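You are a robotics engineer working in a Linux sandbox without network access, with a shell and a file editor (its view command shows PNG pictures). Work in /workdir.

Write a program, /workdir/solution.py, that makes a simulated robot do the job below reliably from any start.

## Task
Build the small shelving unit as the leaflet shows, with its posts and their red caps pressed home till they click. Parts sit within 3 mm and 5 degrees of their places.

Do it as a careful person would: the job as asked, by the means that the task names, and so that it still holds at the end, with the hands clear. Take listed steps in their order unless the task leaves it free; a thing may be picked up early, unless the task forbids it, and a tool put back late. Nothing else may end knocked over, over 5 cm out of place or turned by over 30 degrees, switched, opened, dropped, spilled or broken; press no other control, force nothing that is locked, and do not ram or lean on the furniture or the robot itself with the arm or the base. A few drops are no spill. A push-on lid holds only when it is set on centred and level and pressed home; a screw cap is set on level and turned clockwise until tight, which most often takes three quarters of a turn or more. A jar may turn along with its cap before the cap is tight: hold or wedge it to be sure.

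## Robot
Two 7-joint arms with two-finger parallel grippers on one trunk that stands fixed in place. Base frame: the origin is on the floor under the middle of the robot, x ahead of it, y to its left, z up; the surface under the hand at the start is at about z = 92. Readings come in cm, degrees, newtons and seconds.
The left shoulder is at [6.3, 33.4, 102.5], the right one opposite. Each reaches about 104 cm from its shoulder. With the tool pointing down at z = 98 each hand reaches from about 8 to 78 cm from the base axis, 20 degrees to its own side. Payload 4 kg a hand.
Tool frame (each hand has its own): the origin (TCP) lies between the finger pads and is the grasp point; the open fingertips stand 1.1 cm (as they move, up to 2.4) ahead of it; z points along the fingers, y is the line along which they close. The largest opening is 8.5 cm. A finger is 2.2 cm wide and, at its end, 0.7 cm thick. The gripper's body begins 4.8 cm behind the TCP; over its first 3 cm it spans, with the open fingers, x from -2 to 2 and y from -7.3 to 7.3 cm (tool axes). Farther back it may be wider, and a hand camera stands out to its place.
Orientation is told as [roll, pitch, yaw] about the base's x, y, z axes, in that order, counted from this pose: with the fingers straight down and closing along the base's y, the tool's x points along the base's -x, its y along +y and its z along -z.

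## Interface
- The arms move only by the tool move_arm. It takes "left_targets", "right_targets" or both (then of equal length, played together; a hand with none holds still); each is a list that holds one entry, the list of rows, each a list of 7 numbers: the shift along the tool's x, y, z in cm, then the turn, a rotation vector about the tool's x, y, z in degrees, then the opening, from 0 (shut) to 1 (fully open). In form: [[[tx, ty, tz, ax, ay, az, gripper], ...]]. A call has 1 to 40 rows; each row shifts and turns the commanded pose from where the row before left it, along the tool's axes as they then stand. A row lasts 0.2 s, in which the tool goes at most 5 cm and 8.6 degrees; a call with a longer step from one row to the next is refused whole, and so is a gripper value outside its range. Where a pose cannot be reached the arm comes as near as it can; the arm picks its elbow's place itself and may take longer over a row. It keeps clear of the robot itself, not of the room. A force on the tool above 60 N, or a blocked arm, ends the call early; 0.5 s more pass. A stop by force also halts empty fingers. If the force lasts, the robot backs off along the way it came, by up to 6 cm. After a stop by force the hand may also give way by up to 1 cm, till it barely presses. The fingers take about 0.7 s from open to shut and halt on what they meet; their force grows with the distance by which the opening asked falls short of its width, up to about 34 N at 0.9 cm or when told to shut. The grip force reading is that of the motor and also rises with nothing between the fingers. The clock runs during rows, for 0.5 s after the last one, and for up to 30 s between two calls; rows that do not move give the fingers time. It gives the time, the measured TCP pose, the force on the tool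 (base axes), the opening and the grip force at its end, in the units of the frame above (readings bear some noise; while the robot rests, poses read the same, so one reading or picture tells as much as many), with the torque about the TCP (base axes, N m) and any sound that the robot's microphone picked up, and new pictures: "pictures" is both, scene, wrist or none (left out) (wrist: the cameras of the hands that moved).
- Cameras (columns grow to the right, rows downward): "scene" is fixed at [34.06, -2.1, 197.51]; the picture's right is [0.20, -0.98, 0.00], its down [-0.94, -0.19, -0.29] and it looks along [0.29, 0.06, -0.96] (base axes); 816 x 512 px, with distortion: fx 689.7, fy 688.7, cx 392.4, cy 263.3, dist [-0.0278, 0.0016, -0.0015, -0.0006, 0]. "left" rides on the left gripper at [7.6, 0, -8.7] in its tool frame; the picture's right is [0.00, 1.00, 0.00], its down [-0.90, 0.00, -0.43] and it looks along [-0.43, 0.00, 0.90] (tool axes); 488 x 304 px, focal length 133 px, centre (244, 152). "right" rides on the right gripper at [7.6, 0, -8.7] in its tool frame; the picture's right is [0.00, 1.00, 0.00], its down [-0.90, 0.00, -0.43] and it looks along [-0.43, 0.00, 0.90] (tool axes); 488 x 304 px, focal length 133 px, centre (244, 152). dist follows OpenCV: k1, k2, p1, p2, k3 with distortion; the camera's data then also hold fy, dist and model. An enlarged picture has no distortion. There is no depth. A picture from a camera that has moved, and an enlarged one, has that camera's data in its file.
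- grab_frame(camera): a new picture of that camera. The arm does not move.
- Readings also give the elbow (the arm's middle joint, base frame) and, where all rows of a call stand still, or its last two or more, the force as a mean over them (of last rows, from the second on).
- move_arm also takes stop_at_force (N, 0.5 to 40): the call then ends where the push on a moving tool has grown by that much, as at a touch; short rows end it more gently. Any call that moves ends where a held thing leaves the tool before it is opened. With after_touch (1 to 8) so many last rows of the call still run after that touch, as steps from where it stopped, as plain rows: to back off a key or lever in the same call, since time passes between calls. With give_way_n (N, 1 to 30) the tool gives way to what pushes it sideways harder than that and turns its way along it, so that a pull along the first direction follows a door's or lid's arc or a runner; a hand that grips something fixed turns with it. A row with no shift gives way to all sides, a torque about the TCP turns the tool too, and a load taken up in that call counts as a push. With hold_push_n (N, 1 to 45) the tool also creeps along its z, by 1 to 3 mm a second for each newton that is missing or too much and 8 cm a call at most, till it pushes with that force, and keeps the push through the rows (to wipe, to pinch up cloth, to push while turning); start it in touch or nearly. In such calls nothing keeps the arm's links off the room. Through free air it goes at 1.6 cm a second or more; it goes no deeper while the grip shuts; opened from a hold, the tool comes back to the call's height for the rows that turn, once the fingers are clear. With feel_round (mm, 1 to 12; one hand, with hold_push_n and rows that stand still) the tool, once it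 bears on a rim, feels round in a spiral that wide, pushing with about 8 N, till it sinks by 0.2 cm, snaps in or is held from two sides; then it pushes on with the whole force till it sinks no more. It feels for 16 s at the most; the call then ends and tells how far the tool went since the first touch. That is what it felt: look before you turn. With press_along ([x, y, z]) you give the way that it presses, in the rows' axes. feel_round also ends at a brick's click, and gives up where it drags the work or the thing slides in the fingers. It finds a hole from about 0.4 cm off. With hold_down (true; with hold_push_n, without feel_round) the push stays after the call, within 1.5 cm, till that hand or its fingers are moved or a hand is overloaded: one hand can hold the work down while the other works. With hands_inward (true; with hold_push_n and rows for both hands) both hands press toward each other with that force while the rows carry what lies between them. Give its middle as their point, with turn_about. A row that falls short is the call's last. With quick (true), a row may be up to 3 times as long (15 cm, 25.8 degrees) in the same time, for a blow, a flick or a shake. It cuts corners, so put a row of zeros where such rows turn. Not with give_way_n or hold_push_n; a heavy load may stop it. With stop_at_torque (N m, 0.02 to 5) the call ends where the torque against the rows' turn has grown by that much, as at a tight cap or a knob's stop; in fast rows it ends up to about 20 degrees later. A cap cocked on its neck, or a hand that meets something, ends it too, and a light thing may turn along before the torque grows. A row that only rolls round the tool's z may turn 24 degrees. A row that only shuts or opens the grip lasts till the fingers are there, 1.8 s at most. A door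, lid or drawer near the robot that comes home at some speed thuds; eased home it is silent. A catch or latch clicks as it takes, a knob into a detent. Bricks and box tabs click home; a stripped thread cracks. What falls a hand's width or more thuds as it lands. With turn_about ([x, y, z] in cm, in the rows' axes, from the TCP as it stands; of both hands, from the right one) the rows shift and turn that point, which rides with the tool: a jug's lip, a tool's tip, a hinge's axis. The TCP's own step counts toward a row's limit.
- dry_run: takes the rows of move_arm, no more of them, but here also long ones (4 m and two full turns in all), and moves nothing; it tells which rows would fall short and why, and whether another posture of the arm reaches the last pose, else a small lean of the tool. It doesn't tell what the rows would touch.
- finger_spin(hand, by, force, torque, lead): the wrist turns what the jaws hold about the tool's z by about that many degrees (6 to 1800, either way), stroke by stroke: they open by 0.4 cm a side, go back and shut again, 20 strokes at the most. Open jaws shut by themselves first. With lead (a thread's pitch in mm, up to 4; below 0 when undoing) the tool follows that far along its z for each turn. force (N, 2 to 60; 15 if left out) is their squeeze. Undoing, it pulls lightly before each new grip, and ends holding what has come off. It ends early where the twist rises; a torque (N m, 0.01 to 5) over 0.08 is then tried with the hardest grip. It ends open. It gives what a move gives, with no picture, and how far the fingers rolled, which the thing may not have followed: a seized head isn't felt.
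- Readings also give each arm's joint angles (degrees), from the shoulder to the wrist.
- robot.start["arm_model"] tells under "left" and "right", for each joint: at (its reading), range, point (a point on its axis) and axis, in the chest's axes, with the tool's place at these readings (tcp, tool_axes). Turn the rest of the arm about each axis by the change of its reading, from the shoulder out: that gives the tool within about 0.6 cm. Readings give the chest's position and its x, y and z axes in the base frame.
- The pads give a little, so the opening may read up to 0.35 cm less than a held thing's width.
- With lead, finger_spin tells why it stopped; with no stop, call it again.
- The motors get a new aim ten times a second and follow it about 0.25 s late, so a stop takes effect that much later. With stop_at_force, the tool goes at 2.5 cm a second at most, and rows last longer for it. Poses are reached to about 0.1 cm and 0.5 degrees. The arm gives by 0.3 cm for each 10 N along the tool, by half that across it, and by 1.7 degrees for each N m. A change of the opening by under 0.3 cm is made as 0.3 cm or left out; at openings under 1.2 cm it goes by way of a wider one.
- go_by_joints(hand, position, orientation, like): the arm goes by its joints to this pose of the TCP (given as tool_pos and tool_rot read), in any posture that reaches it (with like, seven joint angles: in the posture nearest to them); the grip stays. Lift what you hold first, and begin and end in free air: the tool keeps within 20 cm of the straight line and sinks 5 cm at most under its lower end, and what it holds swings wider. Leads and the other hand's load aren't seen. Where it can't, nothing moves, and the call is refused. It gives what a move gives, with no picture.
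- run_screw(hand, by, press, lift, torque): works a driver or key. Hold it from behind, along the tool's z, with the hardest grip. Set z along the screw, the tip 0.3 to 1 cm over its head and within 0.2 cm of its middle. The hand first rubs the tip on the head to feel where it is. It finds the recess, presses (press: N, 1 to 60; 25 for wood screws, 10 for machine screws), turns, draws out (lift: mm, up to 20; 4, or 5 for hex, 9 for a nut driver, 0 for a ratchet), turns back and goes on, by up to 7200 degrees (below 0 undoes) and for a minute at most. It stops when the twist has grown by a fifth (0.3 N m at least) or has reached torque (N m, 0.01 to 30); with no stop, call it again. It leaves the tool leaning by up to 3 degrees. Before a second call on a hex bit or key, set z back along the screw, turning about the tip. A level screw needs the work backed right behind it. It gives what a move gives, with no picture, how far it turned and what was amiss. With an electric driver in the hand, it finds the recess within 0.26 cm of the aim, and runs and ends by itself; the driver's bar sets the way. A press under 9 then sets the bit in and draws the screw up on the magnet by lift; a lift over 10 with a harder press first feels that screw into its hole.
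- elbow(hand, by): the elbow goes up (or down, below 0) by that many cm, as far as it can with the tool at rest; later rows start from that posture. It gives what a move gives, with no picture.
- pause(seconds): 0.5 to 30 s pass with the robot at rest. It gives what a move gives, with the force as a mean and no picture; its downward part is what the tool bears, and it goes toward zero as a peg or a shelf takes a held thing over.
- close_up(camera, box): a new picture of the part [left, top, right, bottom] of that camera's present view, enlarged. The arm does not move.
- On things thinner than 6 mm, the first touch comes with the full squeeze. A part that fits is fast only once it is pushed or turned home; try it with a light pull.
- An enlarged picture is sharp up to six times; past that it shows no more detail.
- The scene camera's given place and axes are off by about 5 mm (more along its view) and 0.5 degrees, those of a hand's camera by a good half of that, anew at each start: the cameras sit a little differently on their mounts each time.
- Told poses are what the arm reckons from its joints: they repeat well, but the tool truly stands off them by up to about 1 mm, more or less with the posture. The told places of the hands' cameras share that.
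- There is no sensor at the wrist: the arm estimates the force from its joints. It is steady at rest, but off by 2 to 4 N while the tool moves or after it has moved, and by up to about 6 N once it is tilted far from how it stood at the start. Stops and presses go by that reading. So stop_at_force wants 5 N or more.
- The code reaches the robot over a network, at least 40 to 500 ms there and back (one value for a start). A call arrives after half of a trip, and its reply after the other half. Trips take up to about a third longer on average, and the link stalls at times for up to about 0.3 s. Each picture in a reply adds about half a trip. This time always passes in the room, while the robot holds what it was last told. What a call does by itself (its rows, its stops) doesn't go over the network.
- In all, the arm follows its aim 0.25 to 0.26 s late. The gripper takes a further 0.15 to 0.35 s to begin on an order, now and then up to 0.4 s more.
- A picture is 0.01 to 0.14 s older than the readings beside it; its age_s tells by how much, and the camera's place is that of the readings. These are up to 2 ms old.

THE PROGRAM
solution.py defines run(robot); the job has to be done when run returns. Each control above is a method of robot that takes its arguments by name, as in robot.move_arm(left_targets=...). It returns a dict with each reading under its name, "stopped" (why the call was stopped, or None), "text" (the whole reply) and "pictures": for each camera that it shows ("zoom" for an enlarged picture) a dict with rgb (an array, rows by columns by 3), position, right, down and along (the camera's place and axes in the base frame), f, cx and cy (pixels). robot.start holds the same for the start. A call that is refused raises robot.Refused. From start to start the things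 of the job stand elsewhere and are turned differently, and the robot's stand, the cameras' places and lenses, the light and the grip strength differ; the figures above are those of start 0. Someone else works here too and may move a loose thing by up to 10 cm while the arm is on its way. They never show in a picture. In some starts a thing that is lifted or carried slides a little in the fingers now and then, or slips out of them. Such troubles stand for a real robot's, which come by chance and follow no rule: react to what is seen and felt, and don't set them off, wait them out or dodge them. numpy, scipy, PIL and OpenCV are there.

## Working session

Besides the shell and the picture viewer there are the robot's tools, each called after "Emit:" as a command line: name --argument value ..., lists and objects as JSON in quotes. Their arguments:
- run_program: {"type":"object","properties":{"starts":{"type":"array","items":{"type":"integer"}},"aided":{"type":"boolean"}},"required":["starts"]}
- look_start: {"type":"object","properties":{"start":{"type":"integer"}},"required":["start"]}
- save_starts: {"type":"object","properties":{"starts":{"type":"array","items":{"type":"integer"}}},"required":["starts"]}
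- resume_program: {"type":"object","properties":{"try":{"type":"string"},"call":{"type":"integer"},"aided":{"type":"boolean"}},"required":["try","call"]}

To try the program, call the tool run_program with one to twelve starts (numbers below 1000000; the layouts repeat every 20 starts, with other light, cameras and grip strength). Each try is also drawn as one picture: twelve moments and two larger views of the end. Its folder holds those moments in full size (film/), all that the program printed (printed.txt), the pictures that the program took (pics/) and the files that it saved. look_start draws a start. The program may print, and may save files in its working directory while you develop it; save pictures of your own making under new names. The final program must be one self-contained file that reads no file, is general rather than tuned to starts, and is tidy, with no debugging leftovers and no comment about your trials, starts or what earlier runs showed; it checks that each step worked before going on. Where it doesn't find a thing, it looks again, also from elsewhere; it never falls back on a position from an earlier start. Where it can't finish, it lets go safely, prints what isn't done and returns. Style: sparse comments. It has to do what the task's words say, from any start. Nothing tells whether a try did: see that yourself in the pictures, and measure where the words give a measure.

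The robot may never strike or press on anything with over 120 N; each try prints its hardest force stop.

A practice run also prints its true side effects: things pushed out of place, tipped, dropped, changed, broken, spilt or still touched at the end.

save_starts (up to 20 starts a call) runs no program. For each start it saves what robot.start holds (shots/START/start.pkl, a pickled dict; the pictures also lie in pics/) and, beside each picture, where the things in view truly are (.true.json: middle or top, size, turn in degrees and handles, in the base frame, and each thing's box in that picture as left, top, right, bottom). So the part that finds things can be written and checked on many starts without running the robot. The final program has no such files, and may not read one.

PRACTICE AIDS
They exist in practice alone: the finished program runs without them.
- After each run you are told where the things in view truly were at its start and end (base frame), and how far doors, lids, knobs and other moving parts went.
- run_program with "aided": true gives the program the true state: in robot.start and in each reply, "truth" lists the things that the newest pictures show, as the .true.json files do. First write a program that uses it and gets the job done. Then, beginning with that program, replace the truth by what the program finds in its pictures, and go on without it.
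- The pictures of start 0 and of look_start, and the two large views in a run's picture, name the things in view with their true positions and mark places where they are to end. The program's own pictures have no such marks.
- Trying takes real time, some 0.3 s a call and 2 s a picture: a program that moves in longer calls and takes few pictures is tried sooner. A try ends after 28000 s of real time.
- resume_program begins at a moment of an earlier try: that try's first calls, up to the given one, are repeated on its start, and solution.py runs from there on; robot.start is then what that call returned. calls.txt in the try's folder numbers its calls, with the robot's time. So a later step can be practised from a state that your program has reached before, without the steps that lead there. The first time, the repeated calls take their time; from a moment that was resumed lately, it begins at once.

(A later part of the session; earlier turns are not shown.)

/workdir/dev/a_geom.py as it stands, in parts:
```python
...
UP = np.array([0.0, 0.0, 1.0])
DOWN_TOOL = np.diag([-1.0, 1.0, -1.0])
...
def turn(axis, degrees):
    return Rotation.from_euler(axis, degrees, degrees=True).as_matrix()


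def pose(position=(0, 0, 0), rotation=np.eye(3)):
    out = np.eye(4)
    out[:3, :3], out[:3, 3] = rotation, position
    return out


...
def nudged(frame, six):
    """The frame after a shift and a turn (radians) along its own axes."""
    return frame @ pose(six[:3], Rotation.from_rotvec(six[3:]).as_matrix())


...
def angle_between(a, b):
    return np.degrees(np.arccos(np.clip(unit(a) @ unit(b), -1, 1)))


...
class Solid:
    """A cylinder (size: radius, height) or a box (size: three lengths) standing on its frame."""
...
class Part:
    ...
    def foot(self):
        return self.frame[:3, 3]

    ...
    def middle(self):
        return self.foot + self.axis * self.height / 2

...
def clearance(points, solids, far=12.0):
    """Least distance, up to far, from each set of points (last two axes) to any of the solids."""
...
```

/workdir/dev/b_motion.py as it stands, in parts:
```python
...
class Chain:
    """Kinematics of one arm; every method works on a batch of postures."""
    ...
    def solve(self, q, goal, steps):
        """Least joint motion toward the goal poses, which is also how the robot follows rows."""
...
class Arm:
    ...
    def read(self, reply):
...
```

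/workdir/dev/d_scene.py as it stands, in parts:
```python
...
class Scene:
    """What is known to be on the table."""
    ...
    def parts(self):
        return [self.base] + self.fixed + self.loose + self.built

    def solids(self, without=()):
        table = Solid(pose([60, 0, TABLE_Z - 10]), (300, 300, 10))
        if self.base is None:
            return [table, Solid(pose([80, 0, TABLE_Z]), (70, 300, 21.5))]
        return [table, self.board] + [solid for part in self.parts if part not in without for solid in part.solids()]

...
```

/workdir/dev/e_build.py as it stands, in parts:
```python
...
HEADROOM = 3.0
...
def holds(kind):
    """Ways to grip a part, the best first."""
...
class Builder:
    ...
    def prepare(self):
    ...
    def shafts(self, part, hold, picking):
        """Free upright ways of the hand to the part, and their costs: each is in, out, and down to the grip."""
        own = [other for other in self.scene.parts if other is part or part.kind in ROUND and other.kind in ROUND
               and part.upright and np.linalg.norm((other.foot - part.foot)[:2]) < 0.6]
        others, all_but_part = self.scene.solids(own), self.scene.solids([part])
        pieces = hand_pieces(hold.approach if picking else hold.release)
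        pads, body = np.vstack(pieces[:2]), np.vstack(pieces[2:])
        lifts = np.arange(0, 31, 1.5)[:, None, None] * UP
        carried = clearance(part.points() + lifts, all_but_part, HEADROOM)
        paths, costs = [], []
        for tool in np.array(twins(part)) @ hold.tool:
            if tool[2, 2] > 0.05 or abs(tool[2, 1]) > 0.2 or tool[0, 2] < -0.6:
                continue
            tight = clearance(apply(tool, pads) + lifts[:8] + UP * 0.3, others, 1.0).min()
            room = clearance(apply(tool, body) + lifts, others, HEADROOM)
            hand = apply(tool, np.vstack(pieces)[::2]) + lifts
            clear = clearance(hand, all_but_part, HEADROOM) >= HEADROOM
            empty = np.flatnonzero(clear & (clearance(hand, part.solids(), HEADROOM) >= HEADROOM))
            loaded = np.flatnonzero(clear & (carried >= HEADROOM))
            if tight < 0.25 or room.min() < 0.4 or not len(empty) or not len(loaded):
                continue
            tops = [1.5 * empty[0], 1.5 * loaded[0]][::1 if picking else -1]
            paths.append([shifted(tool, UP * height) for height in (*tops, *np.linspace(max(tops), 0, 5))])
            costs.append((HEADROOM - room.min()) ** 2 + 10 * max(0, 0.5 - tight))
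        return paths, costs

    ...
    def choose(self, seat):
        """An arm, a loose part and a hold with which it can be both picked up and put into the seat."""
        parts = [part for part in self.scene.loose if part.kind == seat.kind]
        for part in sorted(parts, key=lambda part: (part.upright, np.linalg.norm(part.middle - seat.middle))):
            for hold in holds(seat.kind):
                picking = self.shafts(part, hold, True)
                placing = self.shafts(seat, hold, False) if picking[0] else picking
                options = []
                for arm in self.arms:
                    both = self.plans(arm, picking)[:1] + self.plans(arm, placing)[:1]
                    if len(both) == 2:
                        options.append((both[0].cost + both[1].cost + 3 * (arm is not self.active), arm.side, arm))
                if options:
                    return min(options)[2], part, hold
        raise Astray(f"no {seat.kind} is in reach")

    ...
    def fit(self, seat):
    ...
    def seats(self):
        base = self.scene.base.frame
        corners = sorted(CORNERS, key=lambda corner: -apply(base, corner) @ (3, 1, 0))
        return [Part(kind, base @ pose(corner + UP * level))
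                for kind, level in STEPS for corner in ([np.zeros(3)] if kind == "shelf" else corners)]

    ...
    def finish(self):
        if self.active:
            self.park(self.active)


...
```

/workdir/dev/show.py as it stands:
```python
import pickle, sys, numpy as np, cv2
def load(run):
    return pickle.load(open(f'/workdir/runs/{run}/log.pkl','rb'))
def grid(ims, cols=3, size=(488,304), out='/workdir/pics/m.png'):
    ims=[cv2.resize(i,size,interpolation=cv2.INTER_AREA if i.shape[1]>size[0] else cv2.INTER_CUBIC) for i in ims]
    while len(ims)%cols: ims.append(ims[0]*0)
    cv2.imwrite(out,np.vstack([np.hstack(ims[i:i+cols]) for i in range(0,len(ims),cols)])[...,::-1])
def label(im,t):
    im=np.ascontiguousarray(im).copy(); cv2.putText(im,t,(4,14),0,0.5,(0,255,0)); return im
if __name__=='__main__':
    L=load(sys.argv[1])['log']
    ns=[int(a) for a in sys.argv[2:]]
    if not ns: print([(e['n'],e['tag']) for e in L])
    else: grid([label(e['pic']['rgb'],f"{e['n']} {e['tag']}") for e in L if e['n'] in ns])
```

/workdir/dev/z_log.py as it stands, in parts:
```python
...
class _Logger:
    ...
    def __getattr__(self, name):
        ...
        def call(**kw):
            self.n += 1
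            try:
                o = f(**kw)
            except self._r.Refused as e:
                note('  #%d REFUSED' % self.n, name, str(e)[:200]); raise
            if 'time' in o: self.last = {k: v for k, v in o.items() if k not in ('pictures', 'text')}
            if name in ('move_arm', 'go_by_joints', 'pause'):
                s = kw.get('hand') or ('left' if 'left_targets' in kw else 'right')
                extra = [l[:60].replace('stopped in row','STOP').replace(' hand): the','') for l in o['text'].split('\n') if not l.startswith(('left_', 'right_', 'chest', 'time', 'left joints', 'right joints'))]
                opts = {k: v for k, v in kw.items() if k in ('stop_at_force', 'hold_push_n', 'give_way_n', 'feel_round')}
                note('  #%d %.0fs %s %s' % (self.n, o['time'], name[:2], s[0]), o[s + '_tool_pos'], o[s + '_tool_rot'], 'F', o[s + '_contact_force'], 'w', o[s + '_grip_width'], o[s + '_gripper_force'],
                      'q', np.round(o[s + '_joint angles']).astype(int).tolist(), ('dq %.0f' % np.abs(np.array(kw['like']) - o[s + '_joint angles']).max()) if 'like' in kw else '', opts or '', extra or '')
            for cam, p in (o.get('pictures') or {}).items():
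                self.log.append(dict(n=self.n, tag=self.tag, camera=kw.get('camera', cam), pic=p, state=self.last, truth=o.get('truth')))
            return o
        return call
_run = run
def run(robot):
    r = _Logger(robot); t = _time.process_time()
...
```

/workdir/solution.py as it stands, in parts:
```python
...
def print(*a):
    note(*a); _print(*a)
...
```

```bash
cd /workdir && cat > dev/mk.sh <<'E'
#!/bin/sh
# usage: mk.sh [extra dev parts...]
cd /workdir/dev && cat a_geom.py b_motion.py c_vision.py d_scene.py e_build.py "$@" > ../solution.py
E
chmod +x dev/mk.sh && cat > dev/fake.py <<'E'
"""kinematic stand-in for the robot with stubbed vision: exercises the planner and the flow"""
import pickle, sys, time, numpy as np
from scipy.spatial.transform import Rotation
for f in ('a_geom','b_motion','c_vision','d_scene','e_build'): exec(compile(open(f'/workdir/dev/{f}.py').read(),f,'exec'))
np.set_printoptions(precision=1,suppress=True,linewidth=200)
def note(*a): pass
YS=(-11,-17.2,-23.4,-29.6)
def stock(S):
    S.base=Part('base',pose([62,8,93.2],turn('z',90))); S.board=Solid(pose([72.9,7.8,90.2]),(49,84.7,3))
    S.fixed=[Part('leaflet',pose([76.8,7.9,93.2]))]
    S.loose=[Part(k,pose([x,y,93.2])) for k,x in (("post",73.5),("long spacer",66.5),("short spacer",59.5),("cap",53)) for y in YS]+[Part('shelf',pose([63,y,93.2])) for y in (28.1,43.1)]
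    return True
Scene.find_base=lambda S,v: stock(S); Scene.find_kit=lambda S,v: True; Scene.set_base=lambda S,b,v: None
def calibrate(base,views,arms): return base,40
def refine(part,*a,**k): return part,0.5
Arm.view=lambda *a,**k: None
class Fake:
    class Refused(Exception): pass
    def __init__(s,start=6):
        s.start=pickle.load(open(f'/workdir/shots/{start}/start.pkl','rb')); s.st={k:v for k,v in s.start.items() if k!='pictures'}; s.st['text']=''
        s.ch={n:Chain(s.start,n) for n in('left','right')}; s.n=0; s.swings=0
    def set(s,n,F,q):
        s.n+=1; s.st[n+'_tool_pos']=np.round(F[:3,3],2).tolist(); s.st[n+'_tool_rot']=np.round(Rotation.from_matrix(F[:3,:3]@DOWN_TOOL).as_euler('xyz',degrees=True),2).tolist(); s.st[n+'_joint angles']=q.tolist()
    def move_arm(s,**kw):
        n='left' if 'left_targets' in kw else 'right'
        F=pose(s.st[n+'_tool_pos'],turn('xyz',s.st[n+'_tool_rot'])@DOWN_TOOL); q=np.array([s.st[n+'_joint angles']])
        for r in kw[n+'_targets'][0]:
            F=nudged(F,np.r_[r[:3],np.radians(r[3:6])]); q,_=s.ch[n].solve(q,F,3)
        s.st['text']='heard snap' if 'hold_push_n' in kw else ''
        s.st[n+'_grip_width']=(r[6]*8.5 or s.width); s.set(n,F,q[0]); return dict(s.st)
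    def go_by_joints(s,hand,position,orientation,like):
        s.swings+=1; s.st['text']=''; s.set(hand,pose(position,turn('xyz',orientation)@DOWN_TOOL),np.array(like)); return dict(s.st)
if __name__=='__main__':
    R=Fake(int(sys.argv[1]) if len(sys.argv)>1 else 6); B=Builder(R); t=time.time(); B.prepare(); print('prepare',R.n,round(time.time()-t))
    _t=Builder.travel
    def travel(self,arm,plans):
        n=R.swings; m=R.n; p=_t(self,arm,plans); z=p.path[-1][:3,2]
        print('   ',arm.side[0],'legs',R.swings-n,'lifts',R.n-m-R.swings+n,'cost %.1f'%p.cost,'at',p.path[-1][:3,3],'head %.0f'%np.degrees(np.arctan2(z[1],z[0])),'tops',[round(f[2,3]-p.path[-1][2,3],1).item() for f in p.path[:2]],end=';'); return p
    Builder.travel=travel
    for seat in B.seats():
        R.width=holds(seat.kind)[0].width; t=time.time(); print(seat.kind[:5],end=''); B.fit(seat); print(' %.1fs'%(time.time()-t))
    B.finish(); print(R.n)
E
cd /tmp && export OMP_NUM_THREADS=1 OPENBLAS_NUM_THREADS=1 && python /workdir/dev/fake.py
```

```text
prepare 26 1
post    l legs 1 lifts 0 cost 0.3 at [ 73.2 -10.6 103. ] head -60 tops [13.5, 6.0];    l legs 1 lifts 0 cost 0.0 at [ 66.9  17.5 103.8] head -80 tops [6.0, 15.0]; 4.0s
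post    l legs 1 lifts 0 cost 0.4 at [ 73.2 -16.8 103. ] head -60 tops [13.5, 6.0];    l legs 1 lifts 0 cost 0.0 at [ 66.7  -0.6 103.8] head -60 tops [6.0, 15.0]; 3.9s
post    l legs 1 lifts 0 cost 1.4 at [ 73.2 -23.  103. ] head -50 tops [13.5, 6.0];    l legs 4 lifts 0 cost 0.1 at [ 56.6  17.3 103.8] head -40 tops [6.0, 15.0]; 4.1s
post    l legs 3 lifts 0 cost 2.8 at [ 73.2 -29.2 103. ] head -50 tops [13.5, 6.0];    l legs 5 lifts 0 cost 0.0 at [ 56.7  -0.5 103.8] head -60 tops [6.0, 15.0]; 3.9s
short    l legs 5 lifts 0 cost 0.6 at [ 59.  -10.9  96.8] head -10 tops [6.0, 6.0];    l legs 6 lifts 0 cost 0.0 at [66.8 17.5 99.8] head -70 tops [21.0, 18.0]; 3.7s
short    l legs 1 lifts 0 cost 0.0 at [ 36.  46. 126.] head 0 tops [0.0];    r legs 3 lifts 0 cost 0.7 at [ 59.  -17.1  96.8] head -10 tops [6.0, 6.0];    r legs 3 lifts 0 cost 3.0 at [66.7 -1.5 99.8] head 60 tops [21.0, 18.0]; 3.8s
short    r legs 4 lifts 0 cost 1.0 at [ 59.  -23.3  96.8] head -10 tops [6.0, 6.0];    r legs 5 lifts 0 cost 0.1 at [56.5 16.8 99.8] head 20 tops [21.0, 18.0]; 3.8s
short    r legs 5 lifts 0 cost 2.2 at [ 59.  -29.4  96.8] head -20 tops [6.0, 6.0];    r legs 1 lifts 0 cost 0.0 at [56.5 -1.1 99.8] head 10 tops [21.0, 18.0]; 3.3s
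shelf    r legs 3 lifts 0 cost 0.0 at [ 36. -46. 126.] head 0 tops [0.0];    l legs 1 lifts 0 cost 3.7 at [64.3 23.1 96.2] head 0 tops [15.0, 15.0];    l legs 4 lifts 1 cost 10.7 at [ 57.    6.7 103.8] head -90 tops [16.5, 4.5]; 2.0s
long     l legs 5 lifts 0 cost 1.2 at [ 66.  -10.9  98.5] head -10 tops [6.0, 6.0];    l legs 6 lifts 0 cost 0.1 at [ 66.8  17.5 108.2] head -70 tops [13.5, 10.5]; 4.3s
long     l legs 5 lifts 0 cost 0.6 at [ 66.  -17.1  98.5] head -10 tops [6.0, 6.0];    l legs 4 lifts 0 cost 0.1 at [ 66.8  -0.5 108.2] head -70 tops [13.5, 10.5]; 3.8s
long     l legs 4 lifts 0 cost 0.5 at [ 66.  -23.2  98.5] head -20 tops [6.0, 6.0];    l legs 5 lifts 0 cost 0.0 at [ 56.7  16.6 108.2] head 50 tops [13.5, 10.5]; 3.5s
long     l legs 5 lifts 0 cost 1.5 at [ 66.1 -29.4  98.5] head -30 tops [6.0, 6.0];    l legs 1 lifts 0 cost 0.1 at [ 56.5  -0.9 108.2] head -10 tops [13.5, 10.5]; 3.5s
shelf    l legs 5 lifts 0 cost 0.0 at [64.3 38.1 96.2] head 0 tops [4.5, 3.0];    l legs 5 lifts 0 cost 5.9 at [ 57.    6.7 112.5] head -90 tops [7.5, 4.5]; 2.5s
cap    l legs 5 lifts 0 cost 0.2 at [ 52.3 -11.   96. ] head 0 tops [4.5, 3.0];    l legs 5 lifts 0 cost 0.1 at [ 66.4  16.6 114.6] head 30 tops [4.5, 4.5]; 5.9s
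cap    l legs 5 lifts 0 cost 0.2 at [ 52.3 -17.2  96. ] head 0 tops [4.5, 3.0];    l legs 4 lifts 0 cost 0.1 at [ 66.3  -1.1 114.6] head 10 tops [4.5, 4.5]; 4.4s
cap    l legs 1 lifts 0 cost 0.2 at [ 52.3 -23.2  96. ] head -20 tops [4.5, 3.0];    l legs 4 lifts 0 cost 0.0 at [ 56.4  16.6 114.6] head 30 tops [4.5, 4.5]; 4.1s
cap    l legs 4 lifts 0 cost 0.5 at [ 52.4 -29.2  96. ] head -30 tops [4.5, 3.0];    l legs 1 lifts 0 cost 0.1 at [ 56.3  -1.1 114.6] head 10 tops [4.5, 4.5]; 4.9s
    l legs 3 lifts 0 cost 0.0 at [ 36.  46. 126.] head 0 tops [0.0];368
```

```bash
cd /workdir && python - <<'E'
p='dev/e_build.py'; s=open(p).read()
s=s.replace('''            clear = clearance(hand, all_but_part, HEADROOM) >= HEADROOM
            empty = np.flatnonzero(clear & (clearance(hand, part.solids(), HEADROOM) >= HEADROOM))
            loaded = np.flatnonzero(clear & (carried >= HEADROOM))
''','''            clear = clearance(hand, all_but_part, 5.0)
            empty = np.flatnonzero((clear >= 5.0) & (clearance(hand, part.solids(), HEADROOM) >= HEADROOM))
            loaded = np.flatnonzero(np.minimum(clear, carried) >= HEADROOM)
''')
s=s.replace('''                        options.append((both[0].cost + both[1].cost + 3 * (arm is not self.active), arm.side, arm))
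''','''                        across = max(0, -arm.outward * part.middle[1])
                        cost = both[0].cost + both[1].cost + 0.2 * across + 1.5 * (arm is not self.active)
                        options.append((cost, arm.side, arm))
''')
open(p,'w').write(s)
p='dev/z_log.py'; s=open(p).read()
s=s.replace('''                self.log.append(''','''                if o.get('truth') and _B: _cmp(o['truth'])
                self.log.append(''')
s=s.replace('''_run = run
''','''_B = []; _truth = []
_NAMES = {"post": "steel post", "cap": "post cap", "shelf": "basket shelf", "short spacer": "short spacer", "long spacer": "long spacer"}
def _cmp(t): _truth[:] = t
def _err(part):
    T = [t for t in _truth if t['name'] == _NAMES[part.kind]]
    if not T: return ''
    t = min(T, key=lambda t: np.linalg.norm(t['centre'] - part.middle))
    return 'ERR %s tilt %s/%.0f' % ((part.middle - t['centre']).round(2), t['tilt'], angle_between(part.axis, UP))
_init = Builder.__init__
def _i(self, robot): _init(self, robot); _B.append(self)
Builder.__init__ = _i
_refine = refine
def refine(part, views, spread, *a, **k):
    seen, score = _refine(part, views, spread, *a, **k)
    if not a and part.kind in _NAMES: note('refine', part.kind, 'in hand' if _B[0].active.load is not None else '', seen.middle.round(2), 'moved', (seen.middle - part.middle).round(2), 'turned %.1f score %.2f' % (angle_between(seen.axis, part.axis), score), _err(seen))
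    return seen, score
_fit = Builder.fit
def _f(self, seat): note('=== FIT', seat.kind, seat.foot.round(2)); self.arms[0].robot.tag = seat.kind; _fit(self, seat)
Builder.fit = _f
_run = run
''')
open(p,'w').write(s)
p='dev/e_build.py'; s=open(p).read()
import re
s=re.sub(r'        note\("(recheck|in hand)".*\n','',s)
open(p,'w').write(s)
E
cd /tmp && export OMP_NUM_THREADS=1 OPENBLAS_NUM_THREADS=1 && python /workdir/dev/fake.py 2 && /workdir/dev/mk.sh z_log.py
```

```text
prepare 26 1
post    l legs 1 lifts 0 cost 0.0 at [ 36.  46. 126.] head 0 tops [0.0];    r legs 3 lifts 0 cost 0.0 at [ 73.  -10.8 103. ] head -20 tops [15.0, 10.5];    r legs 1 lifts 0 cost 0.0 at [ 66.5  16.9 103.8] head 10 tops [6.0, 15.0]; 3.4s
post    r legs 1 lifts 0 cost 0.1 at [ 73. -17. 103.] head -20 tops [15.0, 10.5];    r legs 1 lifts 0 cost 0.0 at [ 66.5  -0.9 103.8] head -10 tops [6.0, 15.0]; 3.7s
post    r legs 1 lifts 0 cost 0.1 at [ 73.  -23.1 103. ] head -30 tops [15.0, 6.0];    r legs 4 lifts 0 cost 0.0 at [ 56.5  16.9 103.8] head 10 tops [6.0, 15.0]; 4.0s
post    r legs 1 lifts 0 cost 0.1 at [ 73.1 -29.3 103. ] head -40 tops [13.5, 6.0];    r legs 5 lifts 0 cost 0.0 at [ 56.5  -0.9 103.8] head -10 tops [6.0, 15.0]; 4.5s
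short    r legs 3 lifts 0 cost 0.0 at [ 36. -46. 126.] head 0 tops [0.0];    l legs 3 lifts 0 cost 0.6 at [ 59.  -10.9  96.8] head -10 tops [18.0, 6.0];    l legs 6 lifts 0 cost 0.0 at [66.8 17.5 99.8] head -70 tops [21.0, 21.0]; 4.6s
short    l legs 1 lifts 0 cost 0.0 at [ 36.  46. 126.] head 0 tops [0.0];    r legs 3 lifts 0 cost 0.7 at [ 59.  -17.1  96.8] head -10 tops [7.5, 6.0];    r legs 3 lifts 0 cost 3.0 at [66.7 -1.5 99.8] head 60 tops [21.0, 21.0]; 4.0s
short    r legs 3 lifts 0 cost 1.0 at [ 59.  -23.3  96.8] head -10 tops [7.5, 6.0];    r legs 5 lifts 0 cost 0.1 at [56.5 16.8 99.8] head 20 tops [21.0, 21.0]; 4.3s
short    r legs 5 lifts 0 cost 2.8 at [ 59.2 -29.2  96.8] head -60 tops [7.5, 6.0];    r legs 1 lifts 0 cost 0.0 at [56.5 -0.8 99.8] head -20 tops [21.0, 21.0]; 4.0s
shelf    r legs 3 lifts 0 cost 0.0 at [ 36. -46. 126.] head 0 tops [0.0];    l legs 1 lifts 0 cost 3.7 at [64.3 23.1 96.2] head 0 tops [21.0, 15.0];    l legs 4 lifts 1 cost 10.9 at [ 57.    6.7 103.8] head -90 tops [16.5, 6.0]; 2.9s
long     l legs 4 lifts 0 cost 0.0 at [ 36.  46. 126.] head 0 tops [0.0];    r legs 3 lifts 0 cost 1.2 at [ 66.  -10.9  98.5] head -10 tops [15.0, 6.0];    r legs 5 lifts 0 cost 0.0 at [ 66.8  16.5 108.2] head 70 tops [13.5, 12.0]; 4.5s
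long     r legs 5 lifts 0 cost 0.0 at [ 66.1 -17.   98.5] head -30 tops [7.5, 6.0];    r legs 4 lifts 0 cost 0.0 at [ 66.8  -1.5 108.2] head 70 tops [13.5, 12.0]; 5.4s
long     r legs 3 lifts 0 cost 0.1 at [ 66.1 -23.1  98.5] head -40 tops [6.0, 6.0];    r legs 5 lifts 0 cost 0.1 at [ 56.5  16.9 108.2] head 10 tops [13.5, 12.0]; 4.0s
long     r legs 4 lifts 0 cost 0.0 at [ 66.2 -29.2  98.5] head -50 tops [6.0, 6.0];    r legs 1 lifts 0 cost 0.0 at [ 56.5  -0.9 108.2] head -10 tops [13.5, 12.0]; 4.8s
shelf    r legs 3 lifts 0 cost 0.0 at [ 36. -46. 126.] head 0 tops [0.0];    l legs 1 lifts 0 cost 0.0 at [64.3 38.1 96.2] head 0 tops [4.5, 3.0];    l legs 5 lifts 0 cost 6.0 at [ 57.    6.7 112.5] head -90 tops [7.5, 4.5]; 2.3s
cap    l legs 5 lifts 0 cost 0.2 at [ 52.3 -11.   96. ] head 0 tops [6.0, 3.0];    l legs 5 lifts 0 cost 0.1 at [ 66.4  16.6 114.6] head 30 tops [4.5, 6.0]; 5.8s
cap    l legs 3 lifts 0 cost 0.0 at [ 36.  46. 126.] head 0 tops [0.0];    r legs 1 lifts 0 cost 0.2 at [ 53.  -17.9  96. ] head 90 tops [4.5, 3.0];    r legs 4 lifts 0 cost 0.0 at [ 66.6  -1.6 114.6] head 60 tops [4.5, 6.0]; 5.4s
cap    r legs 1 lifts 0 cost 0.2 at [ 53.  -24.1  96. ] head 90 tops [4.5, 3.0];    r legs 5 lifts 0 cost 0.1 at [ 56.9  16.3 114.6] head 80 tops [4.5, 6.0]; 5.7s
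cap    r legs 4 lifts 0 cost 0.2 at [ 53.1 -30.3  96. ] head 100 tops [6.0, 3.0];    r legs 1 lifts 0 cost 0.0 at [ 57.   -1.7 114.6] head 90 tops [4.5, 6.0]; 4.6s
    r legs 1 lifts 0 cost 0.1 at [ 36. -46. 126.] head 0 tops [0.0];366
```

Emit:
run_program --starts '[22,27]' --aided true

```text
start 22: the program ran to its end; ended at 700 s after 322 calls; force stops 0; side effects: small rack long is still touched; picture: runs/013_start22/film.png
truly, at the start (base frame, cm): short spacer middle [59.5, -11.0, 95.4], turned -90.0 degrees; short spacer middle [59.5, -17.2, 95.4], turned -90.0 degrees; short spacer middle [59.5, -23.4, 95.4], turned -90.0 degrees; short spacer middle [59.5, -29.6, 95.4], turned -90.0 degrees; basket shelf middle [63.0, 28.1, 94.3], turned 0.0 degrees; long spacer middle [66.5, -11.0, 96.4], turned -90.0 degrees; long spacer middle [66.5, -17.2, 96.4], turned -90.0 degrees; long spacer middle [66.5, -23.4, 96.4], turned -90.0 degrees; long spacer middle [66.5, -29.6, 96.4], turned -90.0 degrees; basket shelf middle [63.0, 43.1, 94.3], turned 0.0 degrees; steel post middle [73.5, -11.0, 102.7], turned -90.0 degrees; steel post middle [73.5, -17.2, 102.7], turned -90.0 degrees; steel post middle [73.5, -23.4, 102.7], turned -90.0 degrees; steel post middle [73.5, -29.6, 102.7], turned -90.0 degrees; post cap middle [53.0, -11.0, 94.1], turned -90.0 degrees; post cap middle [53.0, -17.2, 94.1], turned -90.0 degrees
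truly, at the end (base frame, cm): short spacer middle [68.1, -0.6, 98.4], turned -14.0 degrees; short spacer middle [57.1, 16.7, 98.4], turned -55.0 degrees; short spacer middle [58.2, -1.2, 98.4], turned -48.0 degrees; basket shelf middle [62.5, 8.1, 101.8], turned -86.0 degrees; long spacer middle [67.0, 17.4, 106.1], turned -4.0 degrees; long spacer middle [35.1, -45.9, 124.1], turned -66.0 degrees; long spacer middle [66.5, -23.4, 96.4], turned -90.0 degrees; long spacer middle [66.5, -29.6, 96.4], turned -90.0 degrees; basket shelf middle [63.0, 43.1, 94.3], turned 0.0 degrees; steel post middle [67.0, 17.4, 103.5], turned -55.0 degrees; steel post middle [68.1, -0.6, 103.5], turned -76.0 degrees; steel post middle [57.0, 16.8, 103.5], turned -46.0 degrees; steel post middle [58.1, -1.2, 103.5], turned -66.0 degrees; post cap middle [53.0, -11.0, 94.1], turned -90.0 degrees; post cap middle [53.0, -17.2, 94.1], turned -90.0 degrees; post cap middle [53.0, -23.4, 94.1], turned -90.0 degrees
Not done: the long spacer won't go into its place.
cpu 102 pictures 62 calls 322

start 27: the program ran to its end; ended at 928 s after 451 calls; force stops 0; side effects: none; picture: runs/013_start27/film.png
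truly, at the start (base frame, cm): short spacer middle [59.5, -11.0, 95.4], turned -90.0 degrees; short spacer middle [59.5, -17.2, 95.4], turned -90.0 degrees; short spacer middle [59.5, -23.4, 95.4], turned -90.0 degrees; short spacer middle [59.5, -29.6, 95.4], turned -90.0 degrees; basket shelf middle [63.0, 28.1, 94.3], turned 0.0 degrees; long spacer middle [66.5, -11.0, 96.4], turned -90.0 degrees; long spacer middle [66.5, -17.2, 96.4], turned -90.0 degrees; long spacer middle [66.5, -23.4, 96.4], turned -90.0 degrees; long spacer middle [66.5, -29.6, 96.4], turned -90.0 degrees; basket shelf middle [63.0, 43.1, 94.3], turned 0.0 degrees; steel post middle [73.5, -11.0, 102.7], turned -90.0 degrees; steel post middle [73.5, -17.2, 102.7], turned -90.0 degrees; steel post middle [73.5, -23.4, 102.7], turned -90.0 degrees; steel post middle [73.5, -29.6, 102.7], turned -90.0 degrees; post cap middle [53.0, -11.0, 94.1], turned -90.0 degrees; post cap middle [53.0, -17.2, 94.1], turned -90.0 degrees
truly, at the end (base frame, cm): short spacer middle [67.0, -1.0, 98.4], turned -18.0 degrees; short spacer middle [57.0, 17.0, 98.4], turned -59.0 degrees; short spacer middle [57.0, -1.1, 98.4], turned -71.0 degrees; basket shelf middle [62.1, 8.0, 101.8], turned -90.0 degrees; long spacer middle [67.0, 17.0, 106.1], turned -9.0 degrees; long spacer middle [67.0, -1.0, 106.1], turned 9.0 degrees; long spacer middle [57.0, 17.0, 106.1], turned -40.0 degrees; long spacer middle [57.0, -1.0, 106.1], turned -49.0 degrees; basket shelf middle [62.0, 8.1, 110.5], turned -90.0 degrees; steel post middle [67.0, -1.0, 103.5], turned -79.0 degrees; post cap middle [67.0, 17.0, 112.7], turned -60.0 degrees; post cap middle [67.0, -1.0, 112.7], turned -120.0 degrees; post cap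 middle [57.0, 17.0, 112.7], turned -100.0 degrees; post cap middle [57.0, -1.0, 112.7], turned -98.0 degrees; raisin box middle [29.7, -53.8, 98.7], turned 0.0 degrees; can of soup middle [42.8, -54.0, 97.5], turned -70.0 degrees
The shelving unit is built.
cpu 143 pictures 80 calls 451
```

```bash
cd /workdir && grep -v '^  #' runs/013_start22/moves.txt | cut -c1-170
```

```text
=== FIT post [67.03 17.04 93.81]
refine post  [ 73.63 -10.99 102.51] moved [-0.2  -0.03  0.  ] turned 0.0 score 0.40 ERR [ 0.13  0.01 -0.19] tilt 0/0
refine post  [ 73.75 -11.03 102.51] moved [ 0.12 -0.04  0.  ] turned 0.0 score 0.40 ERR [ 0.25 -0.03 -0.19] tilt 0/0
refine post in hand [ 66.85  17.1  109.27] moved [-0.22  0.17 -0.02] turned 0.5 score 0.50 ERR [ 0.05  0.1  -0.23] tilt 0/0
down post 0 0.1
=== FIT post [67.06 -0.96 93.81]
refine post  [ 73.62 -17.19 102.51] moved [-0.12 -0.07  0.  ] turned 0.0 score 0.36 ERR [ 0.12  0.01 -0.19] tilt 0/0
refine post  [ 73.56 -17.12 102.51] moved [-0.06  0.07  0.  ] turned 0.0 score 0.40 ERR [ 0.06  0.08 -0.19] tilt 0/0
refine post in hand [ 66.87  -0.8  109.28] moved [-0.19  0.16 -0.07] turned 1.1 score 0.38 ERR [-0.13  0.1  -0.22] tilt 0/1
down post 0 0.07
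=== FIT post [57.03 17.03 93.81]
refine post  [ 73.56 -23.38 102.51] moved [-0.17 -0.22  0.  ] turned 0.0 score 0.37 ERR [ 0.06  0.02 -0.19] tilt 0/0
refine post  [ 73.74 -23.44 102.51] moved [ 0.18 -0.06  0.  ] turned 0.0 score 0.41 ERR [ 0.24 -0.04 -0.19] tilt 0/0
refine post in hand [ 56.81  17.12 109.22] moved [-0.26  0.07 -0.04] turned 0.3 score 0.53 ERR [ 0.01  0.12 -0.28] tilt 0/0
down post 0 0.08
=== FIT post [57.06 -0.97 93.81]
refine post  [ 73.57 -29.56 102.51] moved [-0.33 -0.06  0.  ] turned 0.0 score 0.40 ERR [ 0.07  0.04 -0.19] tilt 0/0
refine post  [ 73.64 -29.61 102.51] moved [ 0.06 -0.05  0.  ] turned 0.0 score 0.39 ERR [ 0.14 -0.01 -0.19] tilt 0/0
refine post in hand [ 57.1   -0.75 109.23] moved [ 0.02  0.26 -0.11] turned 0.6 score 0.45 ERR [ 0.1   0.15 -0.27] tilt 0/1
down post 0 0.04
=== FIT short spacer [67.03 17.04 96.01]
refine short spacer  [ 59.52 -11.02  95.26] moved [-0.23 -0.21  0.  ] turned 0.0 score 0.62 ERR [ 0.02 -0.02 -0.14] tilt 0/0
refine short spacer  [ 59.57 -10.97  95.26] moved [0.05 0.05 0.  ] turned 0.0 score 0.59 ERR [ 0.07  0.03 -0.14] tilt 0/0
refine short spacer in hand [ 67.12  16.98 118.99] moved [ 0.07 -0.06 -0.26] turned 1.4 score 0.51 ERR [ 0.12 -0.12 -0.41] tilt 0/1
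down short spacer 0 -0.25
=== FIT short spacer [67.06 -0.96 96.01]
refine short spacer  [ 59.51 -17.19  95.26] moved [-0.19 -0.15  0.  ] turned 0.0 score 0.63 ERR [ 0.01  0.01 -0.14] tilt 0/0
refine short spacer  [ 59.53 -17.14  95.26] moved [0.03 0.05 0.  ] turned 0.0 score 0.59 ERR [ 0.03  0.06 -0.14] tilt 0/0
refine short spacer in hand [ 67.08  -0.8  118.84] moved [ 0.01  0.18 -0.42] turned 1.5 score 0.54 ERR [ 0.18  0.1  -0.46] tilt 1/2
down short spacer 0 -0.3
=== FIT short spacer [57.03 17.03 96.01]
refine short spacer  [ 59.49 -23.38  95.26] moved [-0.22 -0.17  0.  ] turned 0.0 score 0.62 ERR [-0.01  0.02 -0.14] tilt 0/0
refine short spacer  [ 59.51 -23.36  95.26] moved [0.01 0.02 0.  ] turned 0.0 score 0.59 ERR [ 0.01  0.04 -0.14] tilt 0/0
refine short spacer in hand [ 57.19  17.22 119.07] moved [ 0.15  0.21 -0.24] turned 1.3 score 0.58 ERR [ 0.19  0.12 -0.43] tilt 0/1
down short spacer 0 -0.21
=== FIT short spacer [57.06 -0.97 96.01]
refine short spacer  [ 59.57 -29.6   95.26] moved [-0.27 -0.22  0.  ] turned 0.0 score 0.63 ERR [ 0.07  0.   -0.14] tilt 0/0
refine short spacer  [ 59.61 -29.54  95.26] moved [0.03 0.06 0.  ] turned 0.0 score 0.59 ERR [ 0.11  0.06 -0.14] tilt 0/0
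refine short spacer in hand [ 57.33  -0.93 118.93] moved [ 0.28  0.07 -0.29] turned 1.1 score 0.57 ERR [ 0.23  0.07 -0.37] tilt 0/1
down short spacer 0 -0.23
=== FIT shelf [ 62.05   8.03 100.51]
refine shelf  [63.05 28.16 94.11] moved [-0.11 -0.08  0.  ] turned 0.0 score 0.47 ERR [ 0.05  0.06 -0.19] tilt 0/0
refine shelf  [63.   28.12 94.11] moved [-0.05 -0.04  0.  ] turned 0.0 score 0.41 ERR [ 0.    0.02 -0.19] tilt 0/0
refine shelf in hand [ 62.08   8.   117.85] moved [ 0.04 -0.04 -0.23] turned 0.9 score 0.54 ERR [ 0.08  0.   -0.25] tilt 1/1
down shelf 0 -0.01
=== FIT long spacer [ 67.03  17.04 102.71]
refine long spacer  [ 66.55 -10.98  96.26] moved [-0.22 -0.11  0.  ] turned 0.0 score 0.57 ERR [ 0.05  0.02 -0.14] tilt 0/0
refine long spacer  [ 66.55 -10.93  96.26] moved [-0.    0.05  0.  ] turned 0.0 score 0.51 ERR [ 0.05  0.07 -0.14] tilt 0/0
refine long spacer in hand [ 66.94  17.21 119.3 ] moved [-0.02  0.08 -0.24] turned 0.8 score 0.54 ERR [ 0.14  0.11 -0.3 ] tilt 1/1
down long spacer 0 -0.15
=== FIT long spacer [ 67.06  -0.96 102.71]
refine long spacer  [ 66.57 -17.12  96.26] moved [-0.23 -0.04  0.  ] turned 0.0 score 0.53 ERR [ 0.07  0.08 -0.14] tilt 0/0
refine long spacer  [ 66.58 -17.13  96.26] moved [ 0.01 -0.01  0.  ] turned 0.0 score 0.48 ERR [ 0.08  0.07 -0.14] tilt 0/0
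refine long spacer in hand [ 6.7320e+01 -7.0000e-02  1.1931e+02] moved [ 0.22  0.9  -0.15] turned 13.7 score 0.62 ERR [ 0.32  0.73 -0.29] tilt 0/14
down long spacer 0 8.27
refine long spacer in hand [ 67.03  -1.28 117.92] moved [0.01 0.02 0.09] turned 0.0 score 0.58 ERR [ 0.33  0.72 -0.38] tilt 14/0
down long spacer 1 6.76
refine long spacer in hand [ 66.96  -1.6  118.79] moved [-0.06 -0.18  0.13] turned 1.0 score 0.55 ERR [ 0.26  0.5  -0.31] tilt 11/1
down long spacer 2 6.65
refine long spacer in hand [ 67.07  -1.37 118.85] moved [-0.01 -0.01  0.03] turned 0.2 score 0.55 ERR [ 0.17  0.53 -0.25] tilt 10/0
down long spacer 3 6.78
Not done: the long spacer won't go into its place.
cpu 102 pictures 62 calls 322
```

```bash
cd /workdir && grep -v '^  #' runs/013_start27/moves.txt | cut -c1-170 | sed 's/refine //; s/  */ /g'
```

```text
=== FIT post [67.04 16.94 94.02]
post [ 73.53 -10.98 102.72] moved [-0.56 0.13 0. ] turned 0.0 score 0.40 ERR [0.03 0.02 0.02] tilt 0/0
post [ 73.7 -11.08 102.72] moved [ 0.17 -0.1 0. ] turned 0.0 score 0.42 ERR [ 0.2 -0.08 0.02] tilt 0/0
post in hand [ 66.99 16.78 109.6 ] moved [-0.11 -0.06 0.01] turned 0.1 score 0.49 ERR [-0.01 -0.02 -0. ] tilt 0/0
down post 0 0.07
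=== FIT post [67.01 -1.06 94.02]
post [ 73.6 -17.23 102.72] moved [-0.23 0.07 0. ] turned 0.0 score 0.35 ERR [ 0.1 -0.03 0.02] tilt 0/0
post [ 73.55 -17.21 102.72] moved [-0.05 0.01 0. ] turned 0.0 score 0.40 ERR [ 0.05 -0.01 0.02] tilt 0/0
post in hand [ 66.9 -1.21 109.57] moved [-0.1 -0.09 -0.03] turned 0.6 score 0.45 ERR [-0. -0.11 -0.03] tilt 0/1
down post 0 0.1
=== FIT post [57.04 16.96 94.02]
post [ 73.57 -23.41 102.72] moved [ 0.07 -0.18 0. ] turned 0.0 score 0.39 ERR [ 0.07 -0.01 0.02] tilt 0/0
post [ 73.65 -23.47 102.72] moved [ 0.08 -0.06 0. ] turned 0.0 score 0.41 ERR [ 0.15 -0.07 0.02] tilt 0/0
post in hand [ 56.82 16.82 109.6 ] moved [-0.16 -0.1 -0. ] turned 0.0 score 0.50 ERR [-0.08 -0.08 -0. ] tilt 0/0
down post 0 0.11
=== FIT post [57.01 -1.04 94.02]
post [ 73.54 -29.59 102.72] moved [-0.16 -0.24 0. ] turned 0.0 score 0.42 ERR [0.04 0.01 0.02] tilt 0/0
post [ 73.55 -29.59 102.72] moved [ 0. -0. 0.] turned 0.0 score 0.42 ERR [0.05 0.01 0.02] tilt 0/0
post in hand [ 56.98 -0.96 109.02] moved [-0.03 0.08 -0.47] turned 1.0 score 0.44 ERR [-0.02 0.04 -0.48] tilt 0/1
down post 0 -0.38
=== FIT short spacer [67.04 16.94 96.22]
short spacer [ 59.51 -11.03 95.47] moved [-0.3 -0.15 0. ] turned 0.0 score 0.62 ERR [ 0.01 -0.03 0.07] tilt 0/0
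short spacer [ 59.54 -11.02 95.47] moved [0.03 0.01 0. ] turned 0.0 score 0.54 ERR [ 0.04 -0.02 0.07] tilt 0/0
short spacer in hand [ 67.1 16.75 119.1 ] moved [ 0.06 -0.22 -0.42] turned 1.1 score 0.49 ERR [ 0.1 -0.15 -0.4 ] tilt 0/1
down short spacer 0 -0.37
=== FIT short spacer [67.01 -1.06 96.22]
short spacer [ 59.57 -17.27 95.47] moved [-0.25 -0.16 0. ] turned 0.0 score 0.59 ERR [ 0.07 -0.07 0.07] tilt 0/0
short spacer [ 59.55 -17.22 95.47] moved [-0.02 0.05 0. ] turned 0.0 score 0.52 ERR [ 0.05 -0.02 0.07] tilt 0/0
short spacer in hand [ 67.13 -0.87 119.04] moved [ 0.12 0.14 -0.4 ] turned 0.7 score 0.51 ERR [ 0.13 0.13 -0.36] tilt 0/1
down short spacer 0 -0.22
=== FIT short spacer [57.04 16.96 96.22]
short spacer [ 59.57 -23.45 95.47] moved [-0.22 -0.19 0. ] turned 0.0 score 0.59 ERR [ 0.07 -0.05 0.07] tilt 0/0
short spacer [ 59.59 -23.44 95.47] moved [0.02 0.01 0. ] turned 0.0 score 0.53 ERR [ 0.09 -0.04 0.07] tilt 0/0
short spacer in hand [ 57.19 16.9 119.13] moved [ 0.09 -0.04 -0.26] turned 1.2 score 0.55 ERR [ 0.19 -0. -0.27] tilt 0/1
down short spacer 0 -0.23
=== FIT short spacer [57.01 -1.04 96.22]
short spacer [ 59.57 -29.64 95.47] moved [-0.33 -0.09 0. ] turned 0.0 score 0.57 ERR [ 0.07 -0.04 0.07] tilt 0/0
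short spacer [ 59.55 -29.62 95.47] moved [-0.03 0.02 0. ] turned 0.0 score 0.53 ERR [ 0.05 -0.02 0.07] tilt 0/0
short spacer in hand [ 57.18 -1.04 119.07] moved [ 0.18 -0.06 -0.41] turned 1.5 score 0.53 ERR [ 0.18 -0.04 -0.33] tilt 0/1
down short spacer 0 -0.37
=== FIT shelf [ 62.02 7.95 100.72]
shelf [63.09 28.12 94.32] moved [-0.21 0.03 0. ] turned 0.0 score 0.42 ERR [0.09 0.02 0.02] tilt 0/0
shelf [63.1 28.1 94.32] moved [ 0.01 -0.02 0. ] turned 0.0 score 0.41 ERR [ 0.1 -0. 0.02] tilt 0/0
shelf in hand [ 62.09 7.79 117.85] moved [ 0.06 -0.14 -0.48] turned 0.9 score 0.54 ERR [ 0.09 -0.21 -0.25] tilt 1/1
down shelf 0 -0.44
=== FIT long spacer [ 67.04 16.94 102.92]
long spacer [ 66.58 -11.08 96.47] moved [-0.23 -0.06 0. ] turned 0.0 score 0.61 ERR [ 0.08 -0.08 0.07] tilt 0/0
long spacer [ 66.57 -11.04 96.47] moved [-0.01 0.04 0. ] turned 0.0 score 0.55 ERR [ 0.07 -0.04 0.07] tilt 0/0
long spacer in hand [ 67. 16.89 119.51] moved [ 0. 0. -0.18] turned 0.4 score 0.54 ERR [-0. 0.09 -0.19] tilt 0/1
down long spacer 0 -0.19
=== FIT long spacer [ 67.01 -1.06 102.92]
long spacer [ 66.54 -17.21 96.47] moved [-0.25 -0.01 0. ] turned 0.0 score 0.58 ERR [ 0.04 -0.01 0.07] tilt 0/0
long spacer [ 66.55 -17.22 96.47] moved [ 0.01 -0. 0. ] turned 0.0 score 0.54 ERR [ 0.05 -0.02 0.07] tilt 0/0
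long spacer in hand [ 67.1 -1.08 119.63] moved [ 0.03 -0.05 -0.06] turned 0.2 score 0.51 ERR [0. 0.02 0.03] tilt 0/0
down long spacer 0 -0.06
=== FIT long spacer [ 57.04 16.96 102.92]
long spacer [ 66.54 -23.43 96.47] moved [-0.29 0. 0. ] turned 0.0 score 0.57 ERR [ 0.04 -0.03 0.07] tilt 0/0
long spacer [ 66.57 -23.42 96.47] moved [0.03 0.01 0. ] turned 0.0 score 0.53 ERR [ 0.07 -0.02 0.07] tilt 0/0
long spacer in hand [ 57.02 16.93 119.75] moved [-0.01 -0.07 0.05] turned 0.1 score 0.53 ERR [ 0.02 -0.07 0.05] tilt 1/0
down long spacer 0 0.06
=== FIT long spacer [ 57.01 -1.04 102.92]
long spacer [ 66.55 -29.62 96.47] moved [-0.35 0.05 0. ] turned 0.0 score 0.56 ERR [ 0.05 -0.02 0.07] tilt 0/0
long spacer [ 66.57 -29.61 96.47] moved [0.02 0.01 0. ] turned 0.0 score 0.52 ERR [ 0.07 -0.01 0.07] tilt 0/0
long spacer in hand [ 57.03 -1. 119.39] moved [ 0.07 0.02 -0.33] turned 0.5 score 0.52 ERR [ 0.13 0. -0.21] tilt 0/1
down long spacer 0 -0.22
=== FIT shelf [ 62.02 7.95 109.42]
shelf [63.29 43.14 94.32] moved [-0.01 0.03 0. ] turned 0.0 score 0.34 ERR [0.29 0.04 0.02] tilt 0/0
shelf [63.02 43.11 94.32] moved [-0.27 -0.03 0. ] turned 0.0 score 0.40 ERR [0.02 0.01 0.02] tilt 0/0
shelf in hand [ 62.06 7.74 117.64] moved [ 0.08 -0.23 -0.39] turned 1.6 score 0.51 ERR [ 0.06 -0.16 -0.36] tilt 1/2
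down shelf 0 -0.44
=== FIT cap [ 67.04 16.94 111.82]
cap [ 53.04 -11.03 94.12] moved [-0.31 -0.19 0. ] turned 0.0 score 0.66 ERR [ 0.04 -0.03 0.02] tilt 0/0
cap [ 53.04 -11.04 94.12] moved [ 0. -0.02 0. ] turned 0.0 score 0.64 ERR [ 0.04 -0.04 0.02] tilt 0/0
cap in hand [ 67.12 17. 116.93] moved [ 0.02 0. -0.29] turned 0.0 score 0.58 ERR [ 0.12 -0. -0.27] tilt 0/0
down cap 0 -0.13
=== FIT cap [ 67.01 -1.06 111.82]
cap [ 53.08 -17.24 94.12] moved [-0.28 -0.18 0. ] turned 0.0 score 0.66 ERR [ 0.08 -0.04 0.02] tilt 0/0
cap [ 53.09 -17.25 94.12] moved [ 0.01 -0. 0. ] turned 0.0 score 0.66 ERR [ 0.09 -0.05 0.02] tilt 0/0
cap in hand [ 67.16 -1. 116.88] moved [ 0.08 0.02 -0.33] turned 0.0 score 0.55 ERR [ 0.06 -0. -0.32] tilt 1/0
down cap 0 -0.21
=== FIT cap [ 57.04 16.96 111.82]
cap [ 53.09 -23.44 94.12] moved [-0.25 -0.19 0. ] turned 0.0 score 0.65 ERR [-13.91 -22.44 -18.58] tilt 0/0
cap [ 53.07 -23.43 94.12] moved [-0.02 0.01 0. ] turned 0.0 score 0.66 ERR [-13.93 -22.43 -18.58] tilt 0/0
cap in hand [ 57.13 16.93 116.87] moved [ 0.08 -0.01 -0.32] turned 0.0 score 0.62 ERR [-9.87 -0.07 4.17] tilt 0/0
down cap 0 -0.17
=== FIT cap [ 57.01 -1.04 111.82]
cap [ 53.05 -29.63 94.12] moved [-0.34 -0.11 0. ] turned 0.0 score 0.66 ERR [-13.95 -28.63 -18.58] tilt 0/0
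cap [ 53.09 -29.64 94.12] moved [ 0.04 -0.01 0. ] turned 0.0 score 0.65 ERR [-13.91 -28.64 -18.58] tilt 0/0
cap in hand [ 57.05 -0.98 117.03] moved [ 0.08 0. -0.15] turned 0.0 score 0.65 ERR [-9.95 0.02 4.33] tilt 0/0
down cap 0 -0.05
The shelving unit is built.
cpu 143 pictures 80 calls 451
```

```bash
cd /workdir && python - <<'E'
import sys; sys.path.insert(0,'dev')
from show import *
L=load('013_start22')['log']
sel=[e for e in L if e['tag']=='long spacer']
sel=[e for e in L if e['tag']=='post'][2:6]+[e for e in L if e['tag']=='short spacer'][1:3]+sel[1:7]
grid([label(e['pic']['rgb'],f"{e['n']} {e['camera']}") for e in sel],cols=4)
E
grep -A22 'turned 13.7' runs/013_start22/moves.txt | cut -c1-220 | sed 's/q \[[^]]*\]//'
```

```text
refine long spacer in hand [ 6.7320e+01 -7.0000e-02  1.1931e+02] moved [ 0.22  0.9  -0.15] turned 13.7 score 0.62 ERR [ 0.32  0.73 -0.29] tilt 0/14
  #289 645s mo r [66.86, -1.83, 120.07] [-0.1, 41.3, -110.3] F [-2.1, -0.5, -1.3] w 1.95 28.7    
  #290 647s mo r [66.85, -1.73, 119.51] [-0.1, 41.3, -109.8] F [-1.7, 0.8, -1.5] w 1.95 28.6    
  #291 649s mo r [66.82, -2.18, 116.75] [0.1, 40.7, -109.9] F [-2.6, -1.4, -1.2] w 1.95 28.4   {'stop_at_force': 10} ['STOP 8 (right force on the tool changed']
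down long spacer 0 8.27
  #292 651s mo r [66.81, -2.6, 115.17] [0.3, 40.8, -109.9] F [-3.4, -6.7, 2.7] w 1.95 29.2   {'hold_push_n': 12} 
  #293 652s mo r [66.89, -2.79, 114.37] [0.6, 41.0, -109.8] F [-4.3, -8.4, 6.8] w 1.95 28.9   {'hold_push_n': 12} 
  #294 654s mo r [66.79, -2.94, 113.69] [0.9, 41.3, -109.5] F [-6.9, -11.2, 11.4] w 1.95 29.1   {'hold_push_n': 18} 
  #295 656s mo r [66.82, -2.11, 120.34] [0.1, 41.0, -110.0] F [-1.0, -0.1, -1.5] w 1.95 29.1    
refine long spacer in hand [ 67.03  -1.28 117.92] moved [0.01 0.02 0.09] turned 0.0 score 0.58 ERR [ 0.33  0.72 -0.38] tilt 14/0
  #297 657s mo r [66.81, -1.83, 119.97] [0.0, 41.1, -110.0] F [-2.6, -1.3, -2.1] w 1.95 28.5    
  #298 658s mo r [66.89, -1.77, 119.44] [-0.1, 41.3, -109.7] F [-2.3, -0.7, -1.7] w 1.95 29.0    
  #299 661s mo r [66.75, -2.35, 115.14] [0.1, 41.1, -109.7] F [-2.7, -1.1, -1.5] w 1.95 29.1   {'stop_at_force': 10} ['STOP 11 (right force on the tool change']
down long spacer 1 6.76
  #300 662s mo r [66.74, -2.68, 113.77] [0.4, 41.3, -109.7] F [-5.4, -6.1, 2.8] w 1.95 28.3   {'hold_push_n': 12} 
  #301 664s mo r [66.76, -2.91, 112.94] [0.7, 41.6, -109.5] F [-8.3, -9.4, 6.8] w 1.95 29.0   {'hold_push_n': 12} 
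  #302 666s mo r [66.84, -2.96, 110.84] [0.5, 41.4, -109.8] F [-5.8, -8.4, 2.1] w 1.95 28.7   {'hold_push_n': 18} 
  #303 668s mo r [66.81, -2.26, 121.09] [0.2, 41.1, -109.7] F [-2.0, -0.4, -1.7] w 1.95 28.6    
refine long spacer in hand [ 66.96  -1.6  118.79] moved [-0.06 -0.18  0.13] turned 1.0 score 0.55 ERR [ 0.26  0.5  -0.31] tilt 11/1
  #305 670s mo r [66.8, -1.67, 119.83] [0.2, 42.4, -109.6] F [-3.7, -0.4, -1.3] w 1.95 28.9    
  #306 671s mo r [66.98, -1.68, 119.36] [-0.3, 42.2, -110.4] F [-3.1, 0.5, -2.2] w 1.95 28.8    
  #307 674s mo r [66.87, -2.13, 114.89] [0.0, 42.1, -110.4] F [-2.9, -0.8, -1.3] w 1.95 28.9   {'stop_at_force': 10} ['STOP 12 (right force on the tool change']
down long spacer 2 6.65
```

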